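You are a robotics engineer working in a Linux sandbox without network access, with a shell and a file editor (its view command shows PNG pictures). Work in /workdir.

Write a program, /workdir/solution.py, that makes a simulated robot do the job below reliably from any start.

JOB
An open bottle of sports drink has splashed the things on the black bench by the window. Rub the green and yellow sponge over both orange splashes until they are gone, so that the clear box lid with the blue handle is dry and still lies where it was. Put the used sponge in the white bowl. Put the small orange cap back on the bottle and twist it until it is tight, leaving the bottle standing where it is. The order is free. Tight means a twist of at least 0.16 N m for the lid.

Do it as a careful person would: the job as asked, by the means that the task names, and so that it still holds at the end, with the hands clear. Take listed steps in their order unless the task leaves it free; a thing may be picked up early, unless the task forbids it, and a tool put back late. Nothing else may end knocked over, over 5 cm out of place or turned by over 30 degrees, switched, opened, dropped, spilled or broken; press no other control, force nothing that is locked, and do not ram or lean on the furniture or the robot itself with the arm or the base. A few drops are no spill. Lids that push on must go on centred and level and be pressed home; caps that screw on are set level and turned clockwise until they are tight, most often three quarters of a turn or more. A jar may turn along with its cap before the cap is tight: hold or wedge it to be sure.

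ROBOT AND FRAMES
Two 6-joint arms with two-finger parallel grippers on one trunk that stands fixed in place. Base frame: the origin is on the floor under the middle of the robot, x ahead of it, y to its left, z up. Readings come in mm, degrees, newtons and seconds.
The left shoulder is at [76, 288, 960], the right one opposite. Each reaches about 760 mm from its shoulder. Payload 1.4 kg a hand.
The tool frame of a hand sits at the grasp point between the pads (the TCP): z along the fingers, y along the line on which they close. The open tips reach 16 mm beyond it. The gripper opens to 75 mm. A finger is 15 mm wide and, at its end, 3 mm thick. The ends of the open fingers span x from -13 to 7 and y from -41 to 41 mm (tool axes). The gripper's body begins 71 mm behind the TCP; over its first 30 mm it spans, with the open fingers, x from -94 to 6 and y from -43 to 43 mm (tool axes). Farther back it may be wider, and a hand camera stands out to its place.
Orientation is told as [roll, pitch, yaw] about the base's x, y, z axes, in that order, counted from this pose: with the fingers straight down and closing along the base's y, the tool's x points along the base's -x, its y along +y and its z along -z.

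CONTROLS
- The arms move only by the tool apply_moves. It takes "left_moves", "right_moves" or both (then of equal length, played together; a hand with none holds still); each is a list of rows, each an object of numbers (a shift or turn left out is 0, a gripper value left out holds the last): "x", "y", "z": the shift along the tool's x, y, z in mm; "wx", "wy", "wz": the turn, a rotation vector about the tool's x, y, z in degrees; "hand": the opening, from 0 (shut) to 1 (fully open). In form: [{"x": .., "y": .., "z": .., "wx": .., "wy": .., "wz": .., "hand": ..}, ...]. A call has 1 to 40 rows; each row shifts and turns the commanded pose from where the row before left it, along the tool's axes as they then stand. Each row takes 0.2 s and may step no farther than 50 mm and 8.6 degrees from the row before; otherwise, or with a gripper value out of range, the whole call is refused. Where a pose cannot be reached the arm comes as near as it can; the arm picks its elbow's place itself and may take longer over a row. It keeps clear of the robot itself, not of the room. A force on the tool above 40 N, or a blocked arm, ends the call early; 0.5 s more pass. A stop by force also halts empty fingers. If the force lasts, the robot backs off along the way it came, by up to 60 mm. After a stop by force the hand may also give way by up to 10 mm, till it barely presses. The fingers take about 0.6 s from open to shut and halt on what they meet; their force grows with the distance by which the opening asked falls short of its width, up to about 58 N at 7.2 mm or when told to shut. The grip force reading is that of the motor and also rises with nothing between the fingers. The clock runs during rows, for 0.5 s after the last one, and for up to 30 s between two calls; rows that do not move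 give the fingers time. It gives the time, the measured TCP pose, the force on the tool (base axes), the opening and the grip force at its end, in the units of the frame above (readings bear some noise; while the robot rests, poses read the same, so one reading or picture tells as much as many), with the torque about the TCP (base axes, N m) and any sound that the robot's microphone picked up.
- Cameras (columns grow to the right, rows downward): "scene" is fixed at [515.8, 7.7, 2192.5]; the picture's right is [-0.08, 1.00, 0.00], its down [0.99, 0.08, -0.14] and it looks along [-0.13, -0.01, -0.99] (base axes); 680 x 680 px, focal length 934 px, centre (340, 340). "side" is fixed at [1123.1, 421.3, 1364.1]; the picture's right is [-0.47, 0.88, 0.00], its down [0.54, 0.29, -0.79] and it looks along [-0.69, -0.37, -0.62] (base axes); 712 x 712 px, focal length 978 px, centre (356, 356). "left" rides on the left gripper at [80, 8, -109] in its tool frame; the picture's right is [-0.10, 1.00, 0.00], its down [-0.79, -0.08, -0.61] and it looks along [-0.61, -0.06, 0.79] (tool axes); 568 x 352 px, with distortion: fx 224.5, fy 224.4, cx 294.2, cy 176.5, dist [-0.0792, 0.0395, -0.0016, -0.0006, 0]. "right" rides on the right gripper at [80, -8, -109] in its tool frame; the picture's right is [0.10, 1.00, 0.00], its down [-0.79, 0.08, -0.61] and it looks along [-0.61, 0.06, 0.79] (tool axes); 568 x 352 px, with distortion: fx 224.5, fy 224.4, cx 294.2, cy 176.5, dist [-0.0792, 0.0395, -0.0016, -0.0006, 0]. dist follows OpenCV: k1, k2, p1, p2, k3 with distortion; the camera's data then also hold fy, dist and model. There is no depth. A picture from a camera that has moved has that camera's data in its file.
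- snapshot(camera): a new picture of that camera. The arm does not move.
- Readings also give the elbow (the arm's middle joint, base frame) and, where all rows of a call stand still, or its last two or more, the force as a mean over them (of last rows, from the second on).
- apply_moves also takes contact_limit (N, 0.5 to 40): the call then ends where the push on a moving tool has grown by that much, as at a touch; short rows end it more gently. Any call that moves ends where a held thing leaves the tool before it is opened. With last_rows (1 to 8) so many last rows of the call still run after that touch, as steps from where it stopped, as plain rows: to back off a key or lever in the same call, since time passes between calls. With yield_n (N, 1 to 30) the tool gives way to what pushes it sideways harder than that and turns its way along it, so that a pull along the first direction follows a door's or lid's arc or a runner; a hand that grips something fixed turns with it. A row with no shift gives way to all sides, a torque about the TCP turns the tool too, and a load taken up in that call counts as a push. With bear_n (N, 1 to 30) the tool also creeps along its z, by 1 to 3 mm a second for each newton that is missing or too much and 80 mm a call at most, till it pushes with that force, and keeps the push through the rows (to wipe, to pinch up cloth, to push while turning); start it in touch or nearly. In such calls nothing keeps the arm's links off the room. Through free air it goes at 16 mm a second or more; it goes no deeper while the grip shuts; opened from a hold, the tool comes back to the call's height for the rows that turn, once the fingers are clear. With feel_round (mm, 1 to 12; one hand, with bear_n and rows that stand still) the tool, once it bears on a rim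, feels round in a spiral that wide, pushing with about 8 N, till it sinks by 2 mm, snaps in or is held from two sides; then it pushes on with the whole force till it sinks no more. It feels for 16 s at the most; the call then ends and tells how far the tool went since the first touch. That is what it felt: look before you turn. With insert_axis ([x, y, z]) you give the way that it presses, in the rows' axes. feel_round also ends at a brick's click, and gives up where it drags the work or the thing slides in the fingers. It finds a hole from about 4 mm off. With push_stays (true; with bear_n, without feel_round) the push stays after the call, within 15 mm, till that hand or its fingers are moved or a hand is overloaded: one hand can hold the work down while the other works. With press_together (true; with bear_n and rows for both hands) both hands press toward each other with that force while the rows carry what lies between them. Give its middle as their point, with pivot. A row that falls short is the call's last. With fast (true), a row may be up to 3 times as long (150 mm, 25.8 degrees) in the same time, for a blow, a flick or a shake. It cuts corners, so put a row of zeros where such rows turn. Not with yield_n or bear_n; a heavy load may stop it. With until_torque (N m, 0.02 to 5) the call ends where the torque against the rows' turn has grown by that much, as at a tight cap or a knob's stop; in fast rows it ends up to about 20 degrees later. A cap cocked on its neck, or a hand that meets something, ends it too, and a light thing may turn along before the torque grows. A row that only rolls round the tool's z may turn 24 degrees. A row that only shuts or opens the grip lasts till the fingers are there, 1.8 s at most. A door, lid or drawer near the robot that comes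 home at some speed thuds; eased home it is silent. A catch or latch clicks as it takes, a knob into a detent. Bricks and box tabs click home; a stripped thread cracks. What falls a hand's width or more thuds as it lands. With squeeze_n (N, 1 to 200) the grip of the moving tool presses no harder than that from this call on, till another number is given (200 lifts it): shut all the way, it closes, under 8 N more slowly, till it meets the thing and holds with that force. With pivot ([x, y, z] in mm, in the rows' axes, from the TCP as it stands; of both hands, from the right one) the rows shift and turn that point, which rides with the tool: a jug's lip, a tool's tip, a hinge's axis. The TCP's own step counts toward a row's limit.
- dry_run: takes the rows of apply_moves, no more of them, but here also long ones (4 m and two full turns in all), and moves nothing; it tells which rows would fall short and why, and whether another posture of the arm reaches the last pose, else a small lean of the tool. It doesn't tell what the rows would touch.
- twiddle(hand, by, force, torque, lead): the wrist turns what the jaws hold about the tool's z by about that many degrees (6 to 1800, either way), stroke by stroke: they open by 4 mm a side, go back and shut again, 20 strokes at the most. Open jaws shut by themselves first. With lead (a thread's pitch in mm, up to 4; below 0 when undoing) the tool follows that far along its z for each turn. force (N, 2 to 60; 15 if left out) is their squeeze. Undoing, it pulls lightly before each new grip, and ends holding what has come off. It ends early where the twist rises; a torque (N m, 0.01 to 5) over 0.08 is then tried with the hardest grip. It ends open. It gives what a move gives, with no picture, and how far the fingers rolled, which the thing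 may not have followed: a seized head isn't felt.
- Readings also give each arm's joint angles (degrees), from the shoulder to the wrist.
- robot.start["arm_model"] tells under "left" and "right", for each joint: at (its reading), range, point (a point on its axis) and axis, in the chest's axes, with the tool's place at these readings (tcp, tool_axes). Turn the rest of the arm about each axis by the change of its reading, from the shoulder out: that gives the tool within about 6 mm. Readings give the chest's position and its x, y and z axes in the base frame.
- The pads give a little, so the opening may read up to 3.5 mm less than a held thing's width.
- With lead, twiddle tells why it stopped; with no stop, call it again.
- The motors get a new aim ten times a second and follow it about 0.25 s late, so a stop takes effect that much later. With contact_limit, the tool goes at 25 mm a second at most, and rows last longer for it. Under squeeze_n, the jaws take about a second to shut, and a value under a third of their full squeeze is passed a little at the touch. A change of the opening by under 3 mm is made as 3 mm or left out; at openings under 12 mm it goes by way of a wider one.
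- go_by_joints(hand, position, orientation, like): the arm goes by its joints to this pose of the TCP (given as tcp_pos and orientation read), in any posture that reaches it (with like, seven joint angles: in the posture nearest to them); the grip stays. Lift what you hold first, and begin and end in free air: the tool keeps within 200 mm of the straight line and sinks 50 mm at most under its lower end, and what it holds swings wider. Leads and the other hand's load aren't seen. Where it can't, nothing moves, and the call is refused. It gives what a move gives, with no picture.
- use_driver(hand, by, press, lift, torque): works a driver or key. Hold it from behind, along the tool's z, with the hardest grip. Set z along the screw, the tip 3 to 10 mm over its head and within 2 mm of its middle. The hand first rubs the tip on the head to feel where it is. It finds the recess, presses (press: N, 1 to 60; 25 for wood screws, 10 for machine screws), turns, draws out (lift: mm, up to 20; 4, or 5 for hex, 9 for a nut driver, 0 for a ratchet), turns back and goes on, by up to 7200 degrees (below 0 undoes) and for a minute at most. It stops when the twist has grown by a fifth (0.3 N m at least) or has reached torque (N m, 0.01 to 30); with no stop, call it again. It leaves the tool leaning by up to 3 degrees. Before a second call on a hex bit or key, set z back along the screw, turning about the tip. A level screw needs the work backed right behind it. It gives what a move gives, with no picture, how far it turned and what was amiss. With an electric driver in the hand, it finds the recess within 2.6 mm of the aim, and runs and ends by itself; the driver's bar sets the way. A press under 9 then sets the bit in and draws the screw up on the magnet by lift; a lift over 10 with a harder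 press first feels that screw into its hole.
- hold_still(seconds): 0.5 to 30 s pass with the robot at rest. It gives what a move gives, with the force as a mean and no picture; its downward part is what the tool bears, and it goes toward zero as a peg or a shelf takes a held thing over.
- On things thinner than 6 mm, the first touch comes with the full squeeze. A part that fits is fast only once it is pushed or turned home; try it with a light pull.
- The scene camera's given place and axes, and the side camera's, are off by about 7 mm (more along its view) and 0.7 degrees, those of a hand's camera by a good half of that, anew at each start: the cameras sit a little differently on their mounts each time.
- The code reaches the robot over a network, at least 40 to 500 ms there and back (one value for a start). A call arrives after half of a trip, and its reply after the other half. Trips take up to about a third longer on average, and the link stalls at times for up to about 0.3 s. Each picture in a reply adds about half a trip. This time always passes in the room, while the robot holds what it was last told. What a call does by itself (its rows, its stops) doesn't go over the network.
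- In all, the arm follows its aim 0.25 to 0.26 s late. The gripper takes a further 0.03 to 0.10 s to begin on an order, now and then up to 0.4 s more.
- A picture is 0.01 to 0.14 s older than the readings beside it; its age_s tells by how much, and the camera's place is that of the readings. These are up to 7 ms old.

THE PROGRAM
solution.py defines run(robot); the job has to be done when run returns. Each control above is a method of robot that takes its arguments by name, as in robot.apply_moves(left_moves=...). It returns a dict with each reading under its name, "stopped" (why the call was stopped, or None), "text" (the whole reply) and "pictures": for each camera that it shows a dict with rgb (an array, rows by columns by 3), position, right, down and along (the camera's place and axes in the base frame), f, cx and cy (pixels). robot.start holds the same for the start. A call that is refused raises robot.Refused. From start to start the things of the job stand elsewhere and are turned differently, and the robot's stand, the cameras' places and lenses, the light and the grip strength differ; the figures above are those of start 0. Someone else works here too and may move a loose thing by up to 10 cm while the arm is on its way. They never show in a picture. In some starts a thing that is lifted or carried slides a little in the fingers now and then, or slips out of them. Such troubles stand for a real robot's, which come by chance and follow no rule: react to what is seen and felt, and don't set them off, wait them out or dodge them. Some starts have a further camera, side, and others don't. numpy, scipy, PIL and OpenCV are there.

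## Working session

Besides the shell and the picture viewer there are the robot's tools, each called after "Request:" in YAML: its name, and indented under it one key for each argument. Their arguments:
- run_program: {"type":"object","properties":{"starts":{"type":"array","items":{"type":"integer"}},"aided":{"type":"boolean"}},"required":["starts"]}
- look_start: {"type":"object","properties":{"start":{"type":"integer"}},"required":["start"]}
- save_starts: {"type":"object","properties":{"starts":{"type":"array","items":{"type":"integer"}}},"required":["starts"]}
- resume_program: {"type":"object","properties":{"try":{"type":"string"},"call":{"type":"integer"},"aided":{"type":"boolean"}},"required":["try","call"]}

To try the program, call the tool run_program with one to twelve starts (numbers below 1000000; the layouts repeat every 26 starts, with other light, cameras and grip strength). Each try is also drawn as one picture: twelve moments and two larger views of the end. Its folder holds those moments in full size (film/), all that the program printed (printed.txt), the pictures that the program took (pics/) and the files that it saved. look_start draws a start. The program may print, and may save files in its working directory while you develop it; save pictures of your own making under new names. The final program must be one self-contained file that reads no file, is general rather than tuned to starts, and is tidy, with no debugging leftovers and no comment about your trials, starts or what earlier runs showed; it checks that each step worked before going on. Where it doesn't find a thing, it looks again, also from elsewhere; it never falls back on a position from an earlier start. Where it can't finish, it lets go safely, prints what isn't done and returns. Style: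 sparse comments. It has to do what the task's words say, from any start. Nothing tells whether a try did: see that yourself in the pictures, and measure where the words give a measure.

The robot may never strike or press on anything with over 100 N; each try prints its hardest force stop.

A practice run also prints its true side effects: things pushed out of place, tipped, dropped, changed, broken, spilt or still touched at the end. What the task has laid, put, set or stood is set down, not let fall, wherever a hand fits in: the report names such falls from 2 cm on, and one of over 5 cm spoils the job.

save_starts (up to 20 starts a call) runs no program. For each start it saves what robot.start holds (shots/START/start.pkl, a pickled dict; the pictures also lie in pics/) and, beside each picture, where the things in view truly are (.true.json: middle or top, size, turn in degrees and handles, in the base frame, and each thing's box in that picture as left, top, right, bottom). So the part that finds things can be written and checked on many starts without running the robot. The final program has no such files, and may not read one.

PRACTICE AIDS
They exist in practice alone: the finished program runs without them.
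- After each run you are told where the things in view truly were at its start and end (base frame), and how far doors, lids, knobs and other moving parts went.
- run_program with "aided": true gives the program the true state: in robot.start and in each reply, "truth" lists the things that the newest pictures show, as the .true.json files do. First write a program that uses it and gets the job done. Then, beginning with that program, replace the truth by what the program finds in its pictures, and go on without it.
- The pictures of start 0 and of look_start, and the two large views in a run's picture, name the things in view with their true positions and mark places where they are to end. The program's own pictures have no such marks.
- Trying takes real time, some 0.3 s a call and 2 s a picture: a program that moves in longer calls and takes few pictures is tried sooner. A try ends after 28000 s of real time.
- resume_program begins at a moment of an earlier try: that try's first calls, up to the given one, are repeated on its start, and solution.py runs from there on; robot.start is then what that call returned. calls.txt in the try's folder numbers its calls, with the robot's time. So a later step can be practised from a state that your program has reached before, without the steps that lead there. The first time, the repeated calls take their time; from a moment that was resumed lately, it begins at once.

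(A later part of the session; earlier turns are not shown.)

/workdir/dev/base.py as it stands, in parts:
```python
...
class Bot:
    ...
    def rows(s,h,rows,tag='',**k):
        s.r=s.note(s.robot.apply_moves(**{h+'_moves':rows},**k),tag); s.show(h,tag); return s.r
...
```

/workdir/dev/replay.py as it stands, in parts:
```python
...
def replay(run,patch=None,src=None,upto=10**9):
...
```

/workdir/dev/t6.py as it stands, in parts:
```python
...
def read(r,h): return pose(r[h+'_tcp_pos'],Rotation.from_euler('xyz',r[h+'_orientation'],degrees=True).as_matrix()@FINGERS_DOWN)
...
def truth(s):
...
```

```bash
cd /workdir && awk '/^STROKE 258/{p=1} p' runs/044_start2126/log.txt | grep -v "^    pred\|^    cand" | cut -c1-200 | sed 's/ op 3[0-9.]* [0-9.]* / /' | head -50; grep TORQUES runs/044_start2126/log.txt runs/040_start2126/log.txt runs/039_start1329/log.txt
```

```text
STROKE 258 0.0
#250  r 30  t447 [490.3 -290.7 692.1] [-2.6 -16.3 87.7] F [2.4 0.8 -0.9] M [0.01 0.08 -0.07] op 48.2 0.0  (490,-287,650,-105,0) (490,-287,546,-15,0) 
#251  r 5  t448 [494.2 -291 686.5] [-3.5 -16.4 87.9] F [-0.3 -0.5 2.2] M [-0.01 0.06 -0.02] op 48.2 0.1  (490,-287,650,-105,0) (490,-287,546,-15,0) 
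#252 snap right
recentre 0.96 [0.1 0.6] 0.64
LEVEL 1.0
#253  r 7  t451 [492.2 -290.1 667.3] [-3.3 -16.2 87.7] F [0.8 0.1 -0.6] M [0.02 0.06 0.07] op 48.2 0.1  (490,-287,650,-105,0) (490,-287,546,-15,0) 
#254 snap right
recentre 0.94 [-0.2  1.6] 0.54
LEVEL 0.94
#255  r 5  t454 [489 -289.6 665.2] [-2.4 -16.3 87.4] F [-5.7 -0.5 3.6] M [-0.05 -0.07 -0.02] op 48.2 0.1  (490,-287,650,-105,0) (490,-287,546,-15,0) 
#256  r 1 {'squeeze_n': 40.0} t455 [490.3 -288.3 665.1] [-2.5 -16.4 87.6] F [-5.9 -1.5 3.4] M [-0.01 -0.01 0]  (490,-287,650,-105,0) (490,-287,547,-15,0) 
#257  r 4  t457 [485.3 -289.7 659.1] [-1.9 -16 87.3] F [3 -0.9 25.3] M [0.25 0.38 0.02]  (490,-287,650,-105,0) (490,-287,547,-15,0) 
#258  r 2  t458 [484.8 -289.4 658.5] [-2 -16 87.3] F [0.9 -0.1 28.9] M [0.15 0.41 0]  (490,-287,650,-105,0) (490,-287,546,-15,0) 
#259  r 2  t460 [484.9 -289.2 658.4] [-2 -16 87.2] F [3.1 -1.1 28.5] M [0.27 0.41 -0.01]  (490,-287,650,-105,0) (490,-287,546,-15,0) 
#260  r 2  t461 [483.6 -290.6 658.9] [-2.4 -15.9 80] F [3 -0.6 26.6] M [0.29 0.41 0.17]  (489,-289,650,-111,0) (489,-289,546,-19,0) 
#261  r 2  t462 [481.1 -292.2 659.1] [-2.8 -16.1 72.7] F [0.1 -0.3 28.1] M [0.26 0.34 0.27]  (487,-290,650,-119,0) (488,-290,547,-25,0) 
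#262  r 2  t463 [479.2 -292.5 659] [-3 -16 65.8] F [2.1 -1.1 28] M [0.35 0.25 0.22]  (486,-292,650,-125,0) (486,-292,546,-32,0) 
TORQUES -0.0 0.09 [0.17, 0.27, 0.22]
#263  r 2  t465 [483.2 -293.4 662.6] [-3.7 -16.4 65.8] F [0.3 -0.1 17.4] M [0.17 0.32 -0.02]  (486,-292,650,-125,0) (486,-292,546,-32,0) 
#264  r 2  t466 [484 -293.5 664.2] [-3.8 -16.6 65.8] F [-1.1 0.5 8.6] M [0.1 0.13 -0.03]  (486,-292,650,-125,0) (486,-292,547,-32,0) 
#265  r 2  t467 [485 -293.4 665.4] [-4 -16.7 65.8] F [4.5 -0.5 1.5] M [-0.01 0.26 0.07]  (486,-292,650,-125,0) (486,-292,547,-32,0) 
#266  r 2  t468 [485.1 -293.8 665.8] [-4 -16.7 65.8] F [0.1 0.5 -0.2] M [0.02 0.07 0]  (486,-292,650,-125,0) (486,-292,547,-32,0) 
#267  r 1  t470 [485.1 -293.7 665.8] [-4 -16.7 65.8] F [1.2 -0.1 -1] M [0.02 0.02 -0.02] op 47.6 0.0  (486,-292,650,-125,0) (486,-292,546,-32,0) 
#268  r 7  t472 [482.8 -293.4 689.5] [-3.6 -16.5 65.7] F [1.3 0.8 -2.4] M [-0.01 -0.02 0.01] op 47.6 0.1  (486,-292,650,-125,0) (486,-292,546,-32,0) 
STROKE 279 0.16
#269  r 30  t479 [488.4 -289.8 692.1] [-2.6 -16.4 87.5] F [-1.5 0.4 -0.2] M [0.05 -0.03 -0.06] op 47.6 0.1  (486,-292,650,-125,0) (486,-292,546,-32,0) 
#270  r 5  t481 [488.7 -289.6 684.8] [-2.8 -16.4 87.6] F [-3.6 0.9 3] M [0 0.06 -0.02] op 47.6 0.0  (486,-292,650,-125,0) (486,-292,546,-32,0) 
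#271 snap right
recentre 0.98 [-4.1 -6. ] 0.65
LEVEL 1.0
#272  r 7  t484 [489.5 -295.1 667.8] [-3.4 -16.1 87.7] F [0 1 2.9] M [0.05 0.03 -0.04] op 47.6 0.1  (486,-292,650,-125,0) (486,-292,546,-32,0) 
#273 snap right
recentre 0.92 [ 0.2 -1.1] 0.56
LEVEL 0.94
#274  r 5  t486 [486.7 -296.1 666.7] [-2.8 -16.3 87.4] F [-0.9 -0.6 2.3] M [-0.01 -0.01 -0.03] op 47.6 0.0  (486,-292,650,-125,0) (486,-292,546,-32,0) 
#275  r 2  t487 [485.2 -296.6 665.4] [-2.5 -16.3 87.8] F [-3.3 0.6 2.5] M [-0.04 -0.01 -0.05] op 47.6 0.1  (486,-292,650,-125,0) (486,-292,546,-32,0) 
#276  r 1 {'squeeze_n': 40.0} t489 [486.6 -296.9 665.1] [-2.7 -16.3 87.9] F [-3.3 0.8 1.6] M [-0.04 -0.07 -0.04]  (486,-292,650,-125,0) (486,-292,547,-32,0) 
#277  r 4  t491 [481.5 -296.3 659.1] [-2 -16 87.8] F [3.5 -0.3 25.6] M [0.21 0.16 -0.02]  (486,-292,650,-125,0) (486,-292,546,-32,0) 
#278  r 2  t492 [480.4 -296.7 657.9] [-2 -16 87.8] F [0.8 0.4 28.5] M [0.12 0.27 -0.04]  (486,-292,650,-125,0) (486,-292,546,-32,0) 
#279  r 2  t493 [480.1 -297.1 657.4] [-1.9 -16 87.7] F [1.1 -0.1 28.5] M [0.2 0.24 0.01]  (486,-292,650,-125,0) (486,-292,546,-32,0) 
#280  r 2  t494 [479.3 -298.7 659] [-2.5 -16 81] F [2.5 -0.2 28] M [0.21 0.27 0.22]  (485,-294,650,-132,0) (485,-294,546,-38,0) 
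#281  r 2  t496 [477.1 -300.4 659.2] [-2.8 -16.1 73.7] F [0.6 0.5 28.4] M [0.3 0.27 0.22]  (484,-295,650,-139,0) (484,-296,547,-44,0) 
#282  r 2  t497 [475.3 -299.8 659.3] [-3.2 -16.3 67] F [4.7 -1 26.4] M [0.32 0.39 0.3]  (482,-298,650,-146,0) (483,-298,546,-51,0) 
TORQUES -0.02 0.09 [0.22, 0.22, 0.3]
#283  r 2  t498 [479.1 -299.6 662.8] [-3.8 -16.8 67] F [3.6 -0.1 15.9] M [0.13 0.37 0.03]  (482,-298,650,-146,0) (482,-298,547,-51,0) 
#284  r 2  t500 [480 -300.6 664.2] [-4 -17 67] F [0.4 0 8.4] M [0.08 0.18 0.04]  (482,-298,650,-146,0) (482,-298,547,-51,0) 
#285  r 2  t501 [480.7 -300.7 665.3] [-4.2 -17 67] F [0.6 -0.4 3] M [0.06 0.16 0.03]  (482,-298,650,-146,0) (482,-298,547,-51,0) 
#286  r 2  t502 [480.8 -300.9 665.9] [-4.2 -17.1 66.9] F [2.9 -0.5 0.7] M [-0.04 0.11 0.02]  (482,-298,650,-146,0) (482,-298,547,-51,0) 
#287  r 1  t503 [480.4 -300.8 665.6] [-4.1 -17 66.9] F [2.2 0 -0.8] M [0.01 0.05 0.02] op 48.4 0.0  (483,-298,650,-146,0) (483,-298,546,-51,0) 
runs/044_start2126/log.txt:TORQUES -0.04 0.04 [0.07, 0.11, 0.07, 0.11, 0.09, 0.09, 0.1, 0.06, 0.13, 0.12, 0.11, 0.08, 0.06, 0.1, 0.06, 0.09, 0.09, 0.09, 0.1, 0.07, 0.08, 0.09]
runs/044_start2126/log.txt:TORQUES 0.03 0.09 [0.1, 0.05, 0.09, 0.11, 0.09, 0.12, 0.08, 0.11, 0.02, 0.15, 0.19, 0.22]
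runs/044_start2126/log.txt:TORQUES -0.0 0.09 [0.17, 0.27, 0.22]
runs/044_start2126/log.txt:TORQUES -0.02 0.09 [0.22, 0.22, 0.3]
runs/044_start2126/log.txt:TORQUES -0.03 0.09 [0.26, 0.18, 0.21]
runs/040_start2126/log.txt:TORQUES -0.01 0.07 [-0.01, 0.07, 0.11, 0.06, 0.1, 0.06, 0.08, 0.05, 0.13, 0.13, 0.1, 0.15, 0.13, 0.09, 0.09, 0.13, 0.06, 0.08, 0.09, 0.09, 0.1, 0.09]
runs/040_start2126/log.txt:TORQUES -0.02 0.07 [0.1, 0.05, 0.09, 0.09, 0.11, 0.1, 0.08, 0.12, 0.12, 0.09, 0.15, 0.21, 0.31]
runs/040_start2126/log.txt:TORQUES -0.04 0.09 [0.37, 0.29]
runs/039_start1329/log.txt:TORQUES 0.06 0.14 [0.06, 0.17, 0.15, 0.15, 0.11, 0.11, 0.07, 0.16, 0.12, 0.14, 0.1, 0.07, 0.09, 0.03, 0.07, 0.05, 0.04, 0.06, -0.02, -0.02, -0.01, 0.0]
runs/039_start1329/log.txt:TORQUES 0.12 0.13 [0.19, 0.13, 0.15, 0.19, 0.14, 0.15, 0.17, 0.15, 0.13, 0.11, 0.1, 0.24, 0.21, 0.28]
runs/039_start1329/log.txt:TORQUES 0.1 0.16 [0.46, 0.4]
```

```bash
cd /workdir && cat > dev/t39.py <<'E'
import glob,re,sys,numpy as np
np.set_printoptions(suppress=True,linewidth=200)
def wrap(a): return (a+180)%360-180
A=[]
for d in sorted(sum([glob.glob(f'/workdir/runs/{r}_*') for r in sys.argv[1:]],[])):
    L=open(d+'/log.txt').read().split('\n'); rows=[]; total=0
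    for l in L:
        m=re.findall(r'\(([-\d.,]+)\)',l); v=re.findall(r'\[([-\d. e]+)\]',l)
        if l.startswith('#') and ' r ' in l and len(m)==2 and len(v)>=4 and '{' not in l:
            c,b=[[float(x) for x in s.split(',')] for s in m]; v=[[float(x) for x in s.split()] for s in v[:4]]
            if len(b)>4 and len(c)>4: rows.append((c,b,v))
        if l.startswith('TORQUES'):
            felt=eval(l.split(' ',3)[3]); n=len(felt); idle,drag=map(float,l.split()[1:3])
            (c0,b0,v0),(c1,b1,v1)=rows[-n-1],rows[-1]
            turn=-wrap(b1[3]-b0[3]); rel=-wrap(c1[3]-c0[3])-turn
            if total>230:
                out=np.array([b0[0]-60,b0[1]+300]); r=np.linalg.norm(out); out/=r; left=np.array([-out[1],out[0]])
                D=np.array(b1[:2])-b0[:2]; H=np.array(v1[0][:2])-v0[0][:2]
                piv=np.array([D[1],-D[0]])/max(np.radians(turn),1e-3)
                F=np.mean([x[2][2] for x in rows[-n-2:]],0)
                print(d.split('/')[-1].ljust(16),'r%3.0f'%r,'rel%3.0f bottle%3.0f'%(rel,turn),'drift',np.round([D@out,D@left]),'pivot',np.round([piv@out,piv@left]) if turn>5 else '-','hand',np.round([H@out,H@left],1),'F',np.round([F[:2]@out,F[:2]@left,F[2]],1),idle,drag,felt)
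        if l.startswith('STROKE'): total=float(l.split()[1])
E
python dev/t39.py 036 037 039 040 041 043 044
```

```text
036_start273     r334 rel  8 bottle  3 drift [-1. -0.] pivot - hand [-0.2 -0.7] F [-0.  -0.6 29.4] -0.04 0.11 [0.37, 0.41]
036_start274     r379 rel  8 bottle  5 drift [-0. -1.] pivot - hand [-2.1 -1.1] F [ 0.5 -0.2 29.8] 0.04 0.12 [0.34, 0.33]
036_start275     r366 rel 10 bottle  1 drift [0. 0.] pivot - hand [-1.2 -0.2] F [ 1.   0.2 30.2] 0.06 0.12 [0.29, 0.44]
036_start277     r303 rel 11 bottle  1 drift [-1.  0.] pivot - hand [-2.  -0.7] F [ 0.5 -0.3 31. ] 0.04 0.09 [0.35, 0.36]
036_start279     r309 rel 11 bottle  1 drift [0. 0.] pivot - hand [-0.4  0.6] F [ 0.5 -0.2 30.8] 0.09 0.11 [0.44, 0.49]
036_start281     r330 rel 10 bottle  3 drift [-1. -1.] pivot - hand [-1.2 -0.5] F [ 0.8 -0.7 30.2] 0.14 0.14 [0.41, 0.42]
036_start282     r382 rel 10 bottle  2 drift [0. 0.] pivot - hand [-0.1  0.5] F [ 0.8 -0.3 29.4] 0.01 0.1 [0.35, 0.41]
036_start283     r306 rel 12 bottle -0 drift [0. 0.] pivot - hand [-0.8 -1.4] F [-0.1  0.1 29.9] -0.0 0.08 [0.31, 0.34]
037_start284     r320 rel 11 bottle  2 drift [-1. -1.] pivot - hand [0.7 0.2] F [ 0.7 -0.2 28.9] -0.03 0.14 [0.39, 0.38]
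037_start285     r319 rel 11 bottle  1 drift [-1.  0.] pivot - hand [ 0.  -1.2] F [ 0.1 -0.7 29.8] 0.02 0.13 [0.39, 0.29]
037_start286     r342 rel 10 bottle  2 drift [0. 0.] pivot - hand [ 0.3 -0.4] F [ 0.2 -0.5 29.8] 0.11 0.09 [0.29, 0.38]
037_start292     r313 rel  7 bottle  5 drift [-0. -1.] pivot - hand [-1.9 -0.3] F [ 0.9 -0.1 30.6] 0.11 0.14 [0.43, 0.45]
037_start298     r314 rel 12 bottle  7 drift [-1. -0.] pivot [-0.  8.] hand [-3.  -0.4] F [ 1.1 -0.9 29.1] 0.04 0.07 [0.25, 0.26, 0.4]
037_start302     r379 rel 12 bottle  1 drift [ 0. -1.] pivot - hand [0.9 0.1] F [-0.2 -1.  29.7] 0.06 0.1 [0.32, 0.34]
037_start304     r389 rel  7 bottle 13 drift [-2. -3.] pivot [-12.  10.] hand [-5.6 -2.8] F [ 2.  -0.7 29.6] 0.06 0.1 [0.3, 0.3, 0.26]
037_start306     r430 rel  9 bottle 11 drift [-1. -2.] pivot [-10.   5.] hand [-4.5 -0.1] F [ 1.8 -0.8 27.7] 0.0 0.09 [0.27, 0.27, 0.39]
039_start1042    r346 rel  8 bottle 12 drift [-3. -2.] pivot [-11.  13.] hand [-4.9 -1.1] F [ 0.9 -0.1 29.4] 0.06 0.14 [0.32, 0.3, 0.35]
039_start1042    r343 rel  0 bottle 13 drift [-2. -1.] pivot [-6. 11.] hand [-3.7 -0.3] F [ 0.6  0.  29.4] 0.04 0.14 [0.41, 0.4]
039_start1124    r311 rel  7 bottle 11 drift [-1.  0.] pivot [0. 5.] hand [-2.9 -0.1] F [-0.4  0.3 30.2] 0.09 0.14 [0.36, 0.34, 0.47]
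039_start1206    r371 rel  7 bottle  5 drift [-1. -1.] pivot - hand [-1.7 -0.2] F [ 1.3 -1.1 29.9] 0.04 0.1 [0.3, 0.36]
039_start1329    r439 rel  7 bottle  6 drift [-1. -0.] pivot [-0. 10.] hand [-2.6 -0.3] F [-0.1 -0.1 27.1] 0.1 0.16 [0.46, 0.4]
039_start1370    r390 rel 10 bottle  2 drift [-1. -1.] pivot - hand [-1.3 -1.1] F [ 0.2  0.4 30.4] -0.02 0.1 [0.33, 0.34]
039_start1411    r327 rel 13 bottle -0 drift [0. 0.] pivot - hand [-0.9  1.3] F [ 0.6 -0.9 29.2] 0.04 0.07 [0.3, 0.32]
039_start1452    r382 rel 11 bottle  1 drift [0. 0.] pivot - hand [-0.4 -1.3] F [-0.  -0.5 30.2] 0.0 0.07 [0.27, 0.32]
039_start1493    r317 rel  7 bottle  6 drift [-1. -1.] pivot [-9. 10.] hand [-2.5 -1.2] F [ 0.1 -0.6 29.2] 0.0 0.06 [0.28, 0.33]
040_start2083    r439 rel  4 bottle  9 drift [-2. -2.] pivot [-13.  12.] hand [-3.1 -1.5] F [ 0.3 -0.7 27.4] 0.05 0.13 [0.41, 0.39]
040_start2126    r430 rel  8 bottle  5 drift [-1. -1.] pivot - hand [-2.2 -0.5] F [ 0.7 -1.  28.4] -0.04 0.09 [0.37, 0.29]
040_start2141    r348 rel 11 bottle  6 drift [1. 2.] pivot [ 18. -11.] hand [-1.3 -0.4] F [ 0.3 -0.1 30. ] 0.02 0.05 [0.22, 0.27, 0.25]
040_start2141    r347 rel  2 bottle  9 drift [1. 1.] pivot [ 6. -7.] hand [-1.   0.9] F [-0.2  0.3 29.6] -0.08 0.05 [0.25, 0.32]
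040_start2163    r367 rel  7 bottle  5 drift [-1. -1.] pivot - hand [-2.5 -0.1] F [ 1.3  0.2 30.2] 0.05 0.1 [0.37, 0.51]
040_start2188    r381 rel  7 bottle  4 drift [0. 0.] pivot - hand [-2.6 -0.9] F [-0.3  0.  31.3] 0.06 0.11 [0.35, 0.44]
040_start2218    r322 rel  6 bottle  6 drift [0. 0.] pivot [0. 0.] hand [-0.2 -0.1] F [ 0.4 -0.6 29.9] 0.04 0.11 [0.36, 0.43]
040_start2255    r311 rel 12 bottle  6 drift [-1. -0.] pivot [-0. 10.] hand [-1.3 -1.2] F [ 0.3 -0.4 28.8] 0.07 0.12 [0.28, 0.36, 0.33]
040_start2263    r314 rel 10 bottle  2 drift [0. 0.] pivot - hand [ 0.3 -0.1] F [ 0.2 -0.4 29.9] 0.01 0.13 [0.37, 0.44]
040_start2300    r314 rel 11 bottle  2 drift [0. 0.] pivot - hand [-0.3 -0.3] F [ 0.4  0.3 29.2] -0.02 0.06 [0.32, 0.31]
040_start2316    r347 rel  3 bottle  9 drift [-1.  0.] pivot [2. 6.] hand [-2.  -0.1] F [ 0.8 -0.5 30.8] 0.06 0.11 [0.44, 0.41]
041_start3120    r341 rel 13 bottle -0 drift [0. 0.] pivot - hand [ 0.1 -0.9] F [ 0.8 -0.5 30. ] 0.04 0.07 [0.27, 0.37]
041_start3152    r314 rel  8 bottle  4 drift [0. 0.] pivot - hand [-0.8 -0.5] F [ 0.7  0.3 31.1] 0.11 0.13 [0.4, 0.47]
041_start3179    r330 rel 12 bottle  1 drift [0. 0.] pivot - hand [-1.9  0.8] F [ 1.3 -0.5 27.8] 0.01 0.09 [0.29, 0.35]
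041_start3208    r369 rel 10 bottle  1 drift [0. 0.] pivot - hand [0.2 0.3] F [ 0.6 -0.1 30.6] -0.04 0.07 [0.29, 0.34]
041_start3235    r321 rel  9 bottle  3 drift [-1. -1.] pivot - hand [-2.1  0.4] F [ 1.4  0.3 28.4] -0.09 0.09 [0.28, 0.39]
041_start3265    r364 rel  8 bottle  4 drift [0. 0.] pivot - hand [-1.8  0.9] F [ 0.4  0.6 31. ] 0.03 0.13 [0.44, 0.41]
041_start3292    r378 rel  9 bottle  4 drift [-1. -0.] pivot - hand [-0.4 -1.7] F [ 0.7 -0.7 29.3] 0.14 0.06 [0.3, 0.3]
041_start3323    r329 rel  7 bottle  5 drift [0. 0.] pivot - hand [-1.7 -0.1] F [ 0.4  0.2 31.8] 0.07 0.15 [0.33, 0.47]
041_start3351    r305 rel  8 bottle  5 drift [-1.  0.] pivot - hand [-1.8 -1.1] F [-0.1 -1.  30.5] 0.02 0.09 [0.32, 0.3]
041_start3378    r322 rel  7 bottle  6 drift [-1. -1.] pivot [-10.   9.] hand [ 0.2 -0.8] F [ 0.5 -0.2 29. ] 0.05 0.15 [0.36, 0.43]
043_start686305  r347 rel  8 bottle  4 drift [0. 0.] pivot - hand [-2.5 -0.3] F [ 0.5 -0.5 28. ] -0.04 0.07 [0.31, 0.28]
043_start686331  r348 rel 11 bottle  1 drift [0. 0.] pivot - hand [-2.1 -1.1] F [ 0.6 -1.  29. ] -0.02 0.07 [0.26, 0.33]
043_start686357  r347 rel 11 bottle  2 drift [-0. -1.] pivot - hand [-2.5 -1.3] F [ 0.7 -0.7 28.6] -0.02 0.04 [0.27, 0.31]
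044_start1329    r438 rel  2 bottle 55 drift [-15. -14.] pivot [-14.  15.] hand [-21.9  -9.6] F [ 1.7 -0.8 26.7] 0.14 0.16 [0.23, 0.28, 0.18, 0.23, 0.2, 0.35, 0.31, 0.34]
044_start2126    r430 rel  3 bottle 17 drift [-4. -5.] pivot [-16.  14.] hand [-5.8 -3.1] F [ 1.8 -0.7 28. ] -0.0 0.09 [0.17, 0.27, 0.22]
044_start2126    r426 rel  2 bottle 19 drift [-3. -6.] pivot [-18.   9.] hand [-4.8 -2.6] F [ 1.9 -0.1 28. ] -0.02 0.09 [0.22, 0.22, 0.3]
044_start2126    r422 rel  1 bottle 19 drift [-3. -6.] pivot [-18.   9.] hand [-7.7 -3. ] F [ 3.5 -0.6 27.2] -0.03 0.09 [0.26, 0.18, 0.21]
044_start2141    r344 rel 15 bottle  3 drift [-0. -1.] pivot - hand [-2.5 -1.2] F [ 0.3 -0.2 29. ] -0.11 0.06 [0.22, 0.29, 0.32]
044_start2163    r365 rel  8 bottle  4 drift [-1.  0.] pivot - hand [-3.2  0.1] F [-0.4  0.3 30.6] 0.04 0.09 [0.36, 0.37]
044_start306     r428 rel  9 bottle 11 drift [-3. -3.] pivot [-15.  16.] hand [-3.6 -1.2] F [ 2.5 -0.8 27.8] -0.05 0.09 [0.29, 0.31, 0.36]
044_start3152    r313 rel 11 bottle  1 drift [0. 0.] pivot - hand [-0.9 -0.9] F [ 0.7 -0.8 30.4] 0.08 0.14 [0.33, 0.38]
044_start3378    r319 rel  2 bottle 10 drift [-2. -2.] pivot [-12.  11.] hand [-1.3 -0.4] F [ 1.6  0.  29. ] 0.04 0.12 [0.42, 0.43]
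044_start686305  r343 rel  8 bottle  5 drift [-0. -1.] pivot - hand [-1.4 -1.3] F [ 1.7 -0.4 28.5] -0.04 0.06 [0.28, 0.31]
044_start686331  r343 rel 14 bottle  4 drift [0. 0.] pivot - hand [-3.2 -0.7] F [ 0.2  0.  29.3] -0.08 0.06 [0.22, 0.31, 0.29]
044_start686357  r343 rel 12 bottle -0 drift [0. 0.] pivot - hand [-1.8 -0.9] F [ 0.4  0.3 30.2] -0.07 0.06 [0.28, 0.29]
```

```bash
cd /workdir && cat > dev/t40.py <<'E'
import sys,pickle,os,glob
sys.path.insert(0,'/workdir/dev')
from multiprocessing import Pool
import numpy as np
class Done(BaseException): pass
def one(run):
    from replay import replay
    out=[]
    def patch(g):
        g['P']=lambda *a:None
        H=g['Hand']; old=H.pick; A=g['Arm']; oldnote=A.note; st={}
        def note(a,r):
            oldnote(a,r)
            h=st.get('h')
            if h and a is h.arm and hasattr(a,'last_view'):
                t=h.robot.truth.get('sponge',{}); pl=h.survey.places.get('sponge')
                if pl is not None: st['T']=pl.T
                T=a.T; tip=g['apply'](T,[-2,0,15.8]); S=st['T']; y=S[:3,1]*np.sign(S[:3,1]@T[:3,1])
                out.append((h.robot.n,round(tip[2]-440,1),round((tip-S[:3,3])@y,1),a.opening,round((np.array(t['centre'])-st.setdefault('c',np.array(t['centre'])))@y,1),t['centre'][2]))
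        def new(s,name,*a,**k):
            st['h']=s; out.append(a)
            try: old(s,name,*a,**k)
            finally: raise Done()
        H.pick=new; A.note=note
    try: replay(run,patch)
    except Done: pass
    return run,out
if __name__=='__main__':
    runs=[os.path.basename(d) for r in sys.argv[1:] for d in sorted(glob.glob(f'/workdir/runs/{r}_*'))]
    with Pool(2) as p:
        for run,o in p.imap(one,runs):
            rows=[r for r in o[1:] if r[1]<60]
            grip=next((r for r in rows if r[3]<70),None)
            print(run.ljust(16),'tilt',o[0][1],' '.join(f'{r[1]:.0f}:{r[2]:+.1f}' for r in rows if r[3]>70),'| grip',grip and (grip[2],grip[4]),'after',rows[-1][2],rows[-1][4],flush=True)
E
cd dev && time OMP_NUM_THREADS=1 OPENBLAS_NUM_THREADS=1 python t40.py 039 040 041 043 044 2>&1 | grep -v "^The \|^Not done\|^Interr"
```

```text
039_start1042    tilt 20 42:+0.9 40:+2.5 40:+1.9 4:+1.1 1:+0.9 1:+1.2 11:+1.5 12:-0.0 | grip (np.float64(0.4), np.float64(2.2)) after 1.3 2.6
039_start1124    tilt 45 46:-0.3 41:+3.7 43:-0.5 7:-0.5 3:+2.9 3:+1.0 12:+1.7 14:-0.1 12:-0.2 12:+0.9 | grip (np.float64(0.8), np.float64(2.0)) after 3.0 4.5
039_start1206    tilt 20 42:-0.9 41:+0.6 41:-0.6 4:-0.5 0:-0.4 0:-0.7 10:-0.5 11:-1.0 11:-0.8 | grip (np.float64(-0.9), np.float64(0.0)) after -0.8 -0.2
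039_start1329    tilt 30 44:-1.0 42:-0.3 6:+0.3 3:+4.4 2:+4.5 13:+1.2 | grip (np.float64(0.7), np.float64(2.8)) after 3.5 5.7
039_start1370    tilt 45 44:+1.6 42:-1.0 43:+1.3 7:+1.6 4:-3.5 4:-1.8 15:-1.4 15:+3.2 14:-0.7 14:+1.4 | grip (np.float64(0.9), np.float64(1.9)) after -0.7 -0.4
039_start1411    tilt 15 42:-0.4 40:-0.6 4:+0.4 2:+2.7 2:+2.1 11:+2.4 12:-0.4 | grip (np.float64(-0.6), np.float64(1.3)) after 2.7 3.6
039_start1452    tilt 15 43:-1.0 41:+0.3 5:-0.9 1:+1.9 1:+2.1 12:+0.2 12:+0.2 | grip (np.float64(-1.3), np.float64(0.0)) after 3.2 3.9
039_start1493    tilt 30 44:+0.1 40:+1.7 41:+2.1 5:+0.5 2:+0.6 2:+1.6 10:+1.9 11:+0.8 10:+1.1 13:+0.3 | grip (np.float64(0.2), np.float64(0.0)) after 1.6 2.0
040_start2083    tilt 30 43:-1.3 42:-0.6 41:-0.2 6:-0.9 2:+3.4 2:+3.1 11:+2.8 10:+3.8 11:+2.1 14:-3.8 | grip (np.float64(-4.0), np.float64(-2.8)) after -1.3 -0.0
040_start2126    tilt 45 45:-0.4 43:+1.2 8:-0.8 4:+0.4 4:+0.3 13:+0.2 14:+0.2 | grip (np.float64(-0.3), np.float64(0.2)) after 0.8 0.7
040_start2141    tilt 45 44:-0.4 43:-2.2 42:-1.3 7:-1.8 5:+1.0 5:-1.0 15:+1.2 | grip (np.float64(0.8), np.float64(3.0)) after 3.9 5.3
040_start2163    tilt 30 44:-1.2 43:+2.1 43:+1.3 6:-0.6 1:-4.7 1:-4.4 10:-2.4 13:+2.2 13:+1.2 14:+2.2 | grip (np.float64(2.1), np.float64(1.8)) after -0.2 -0.4
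040_start2188    tilt 40 44:+1.1 42:+1.0 7:-0.3 3:+0.2 4:+0.0 4:+0.3 | grip None after 0.3 0.0
040_start2218    tilt 25 44:-0.7 42:-1.0 41:+1.6 6:-2.3 2:+3.0 1:+3.4 12:+2.0 12:-2.3 13:-1.4 11:+1.4 | grip (np.float64(2.9), np.float64(3.6)) after 6.1 7.6
040_start2255    tilt 15 41:+2.9 40:+1.5 39:-1.0 3:+1.4 -3:-2.4 -4:-3.1 -4:-2.2 5:-2.6 8:+2.7 8:+2.5 6:+0.2 | grip (np.float64(2.9), np.float64(3.9)) after 0.1 1.0
040_start2263    tilt 25 43:-0.5 41:+0.7 5:-1.5 3:+0.1 3:+0.2 12:+0.7 12:-0.3 13:+1.2 14:-1.3 | grip (np.float64(-3.2), np.float64(0.0)) after -1.4 1.2
040_start2300    tilt 40 45:-0.1 43:+1.1 43:+1.4 6:+1.0 3:-3.0 3:-3.2 | grip None after -3.2 0.0
040_start2316    tilt 20 43:+1.0 40:+2.5 41:+1.0 5:+2.0 0:+2.1 -0:+1.8 11:+1.2 12:+1.7 11:+1.6 11:+0.9 | grip (np.float64(1.0), np.float64(3.4)) after 1.0 4.3
041_start3120    tilt 25 43:-0.5 41:-1.3 5:+1.3 3:+1.8 3:+2.2 13:+2.2 14:-1.0 | grip (np.float64(-2.3), np.float64(0.2)) after 0.7 2.5
041_start3152    tilt 45 45:+1.0 43:+1.2 6:-0.4 4:+1.6 3:+1.5 11:+1.7 15:-3.0 13:-1.6 9:+4.8 | grip (np.float64(5.0), np.float64(5.9)) after 7.8 9.4
041_start3179    tilt 15 42:+0.6 39:+3.3 39:+1.6 4:+0.2 2:+2.4 2:+1.5 12:+0.9 13:-1.5 12:+1.2 12:+1.1 | grip (np.float64(-1.0), np.float64(0.0)) after 1.7 2.7
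041_start3208    tilt 20 42:-0.3 40:+0.2 6:-0.1 1:+0.8 0:-0.0 -0:-0.3 10:+0.6 11:+0.4 11:-0.3 | grip (np.float64(0.3), np.float64(2.2)) after 0.3 2.2
041_start3235    tilt 30 44:+0.0 41:+1.0 42:-0.9 6:-0.0 2:+2.1 1:+1.1 1:+0.1 12:+2.6 12:+0.2 | grip (np.float64(-0.1), np.float64(0.0)) after 1.1 0.9
041_start3265    tilt 25 42:+0.6 41:+0.8 5:-0.5 2:+2.4 2:+0.8 12:+1.5 13:-0.1 | grip (np.float64(-1.6), np.float64(1.0)) after 1.4 3.9
041_start3292    tilt 35 44:-0.2 41:+1.2 5:+1.4 4:+1.5 4:+1.7 14:+2.0 15:-0.0 | grip (np.float64(-0.4), np.float64(1.0)) after 2.3 3.4
041_start3323    tilt 25 43:-1.6 42:-0.2 6:-0.0 -0:-2.7 -1:-1.4 -1:-1.4 7:-2.1 10:-0.6 | grip (np.float64(0.2), np.float64(0.6)) after -0.6 0.3
041_start3351    tilt 25 43:-0.1 41:-0.1 41:-0.2 6:+0.5 1:-0.0 0:-0.6 0:-0.7 12:+0.0 12:-0.0 12:-0.7 10:-0.5 | grip (np.float64(-0.2), np.float64(1.4)) after 0.2 0.5
041_start3378    tilt 20 42:+0.1 40:+0.6 5:-0.7 2:+0.3 2:+0.9 12:+1.8 12:-1.1 12:+1.4 14:-0.7 | grip (np.float64(-0.5), np.float64(2.1)) after 0.7 2.7
043_start686305  tilt 45 45:+0.7 43:-0.7 7:-1.3 5:+1.1 5:-0.3 14:+1.9 15:+0.4 | grip (np.float64(-3.0), np.float64(-1.1)) after 0.1 2.1
043_start686331  tilt 45 44:+0.3 42:-0.7 7:-0.9 5:+0.6 5:-1.8 14:+3.3 13:+3.5 15:-0.4 | grip (np.float64(-0.6), np.float64(1.0)) after 1.0 3.2
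043_start686357  tilt 45 46:-1.8 45:-2.5 44:+0.7 10:-0.1 5:+3.4 5:+1.1 16:+2.0 17:-3.1 15:+1.9 16:+0.7 | grip (np.float64(-0.9), np.float64(1.0)) after 0.1 2.0
044_start1329    tilt 30 44:+1.2 43:-2.8 39:+4.9 6:-1.3 2:+2.9 2:+2.2 | grip None after 2.2 -19.1
044_start2126    tilt 45 45:+0.9 43:+0.8 8:-1.0 5:+0.8 4:+0.6 14:+1.0 15:+0.1 | grip (np.float64(0.1), np.float64(1.2)) after 1.4 2.0
044_start2141    tilt 45 44:+0.7 43:-0.9 7:-1.9 6:-0.2 6:-0.4 14:+2.3 16:+0.2 | grip (np.float64(-1.7), np.float64(1.0)) after 1.6 3.4
044_start2163    tilt 30 44:-1.6 41:-1.5 41:-1.4 6:-0.9 1:-3.9 1:-3.8 10:-2.7 12:+0.9 11:-1.5 11:-1.0 | grip (np.float64(0.2), np.float64(0.0)) after -1.5 -2.2
044_start306     tilt 45 43:+1.2 42:+1.1 42:+1.1 8:-0.5 4:+0.4 4:+0.5 13:+1.0 13:-1.2 15:+0.4 14:+0.0 | grip (np.float64(0.5), np.float64(1.2)) after 1.7 2.2
044_start3152    tilt 45 47:-0.2 43:+0.5 7:-0.5 3:+3.0 3:+0.2 12:+1.1 14:-1.1 | grip (np.float64(-1.9), np.float64(-1.1)) after 0.1 0.1
044_start3378    tilt 20 42:+1.2 39:+1.8 41:+0.7 5:-0.3 1:+1.7 1:+1.3 11:+1.6 11:+1.6 10:+1.4 12:-0.2 | grip (np.float64(-1.9), np.float64(2.1)) after -0.6 2.7
044_start686305  tilt 45 45:+0.9 44:-0.9 8:-1.0 5:+1.5 5:-0.0 14:+2.8 15:+0.6 16:-0.3 | grip (np.float64(-1.8), np.float64(-0.1)) after 1.0 2.2
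044_start686331  tilt 45 45:-1.1 42:-0.6 6:-0.2 5:-0.2 5:-0.5 14:+0.0 13:+2.2 14:-0.7 | grip (np.float64(-1.9), np.float64(-0.1)) after 1.2 3.2
044_start686357  tilt 45 47:-1.3 43:-1.0 43:+1.0 10:-0.2 5:+3.8 5:+2.1 15:+1.9 17:-1.8 15:+3.0 16:+1.3 | grip (np.float64(1.3), np.float64(3.1)) after 3.1 4.2
real	0m58.897s
user	1m47.916s
sys	0m5.922s
```

```bash
cd /workdir; ls; ls src dev old; wc -l src/*; cat dev/all.sh; cat dev/tidy.py
```

```text
__pycache__
dev
old
pics
runs
shots
solution.py
src
start0
dev:
all.sh
b.sh
base.py
build.sh
cal.pkl
cal.py
cal2.py
caps.pkl
common.py
crop.py
cs.sh
dbg.py
e1.py
e10.py
e11.py
e12.py
e13.py
e14.py
e15.py
e16.py
e17.py
e18.py
e2.py
e3.py
e4.py
e42a.png
e42b.png
e5.py
e6.py
e7.py
e8.py
e9.py
ed.py
f.sh
fault.py
faults.txt
kin.py
lay.py
log.txt
m0.png
m1.png
mm.py
mo.py
mont.py
o36.txt
off.py
pic.py
replay.py
s.sh
seat.py
sp.pkl
sum.py
t1.py
t10.py
t11.py
t12.py
t13.py
t14.py
t15.py
t16.py
t17.py
t18.py
t19.py
t2.py
t20.py
t21.py
t22.py
t23.py
t24.py
t25.py
t26.py
t27.py
t28.py
t29.py
t3.py
t30.py
t31.py
t32.py
t33.py
t34.py
t35.py
t36.py
t37.py
t38.py
t39.py
t4.py
t40.py
t5.py
t6.py
t7.py
t8.py
t9.py
taken
tidy.py
tip.py
tip2.py
vis.py

old:
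final_a.py
final_b.py
sol_030.py
src_v1
src_v2
src_v3

src:
a_geo.py
b_vis.py
c_map.py
d_arm.py
e_room.py
f_see.py
g_cap.py
h_wipe.py
i_run.py
  123 src/a_geo.py
  229 src/b_vis.py
  105 src/c_map.py
  154 src/d_arm.py
   72 src/e_room.py
  319 src/f_see.py
  260 src/g_cap.py
  204 src/h_wipe.py
   50 src/i_run.py
 1516 total
#!/bin/bash
cd /workdir; dev/b.sh src/h_wipe.py src/g_cap.py src/i_run.py
import re,ast
parts=[open(f'/workdir/src/{n}.py').read() for n in 'a_geo b_vis c_map d_arm e_room f_see h_wipe g_cap i_run'.split()]
s='\n\n\n'.join(p.strip('\n') for p in parts)+'\n'
s=''.join(l for l in s.splitlines(True) if not re.match(r'\s*P\(',l) and '#DEV' not in l)
s=re.sub(r'\n{4,}','\n\n\n',s)
t=ast.parse(s); open('/workdir/solution.py','w').write(s)
for i,l in enumerate(s.split('\n'),1):
    if len(l)>120 or l!=l.rstrip(): print('long',i,len(l))
names=[n.id for n in ast.walk(t) if isinstance(n,ast.Name) and isinstance(n.ctx,ast.Load)]+[n.attr for n in ast.walk(t) if isinstance(n,ast.Attribute) and isinstance(n.ctx,ast.Load)]
for n in ast.walk(t):
    if isinstance(n,(ast.FunctionDef,ast.ClassDef)) and n.name not in names and not n.name.startswith('__') and n.name!='run': print('unused def',n.name)
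    if isinstance(n,ast.Attribute) and isinstance(n.ctx,ast.Store) and n.attr not in names: print('unused attr',n.attr,n.lineno)
    if isinstance(n,ast.Name) and isinstance(n.ctx,ast.Store) and n.id not in names and n.id!='_': print('unused name',n.id,n.lineno)
    if isinstance(n,ast.FunctionDef):
        loads={m.id for m in ast.walk(n) if isinstance(m,ast.Name) and isinstance(m.ctx,ast.Load)}
        for m in ast.walk(n):
            if isinstance(m,ast.Name) and isinstance(m.ctx,ast.Store) and m.id not in loads and m.id!='_': print('unused local',n.name,m.id)
        for a in n.args.args:
            if a.arg not in loads and a.arg!='self': print('unused arg',n.name,a.arg)
assert 'P' not in names and 'Spy' not in names
print(len(s.split('\n')),'lines')
```

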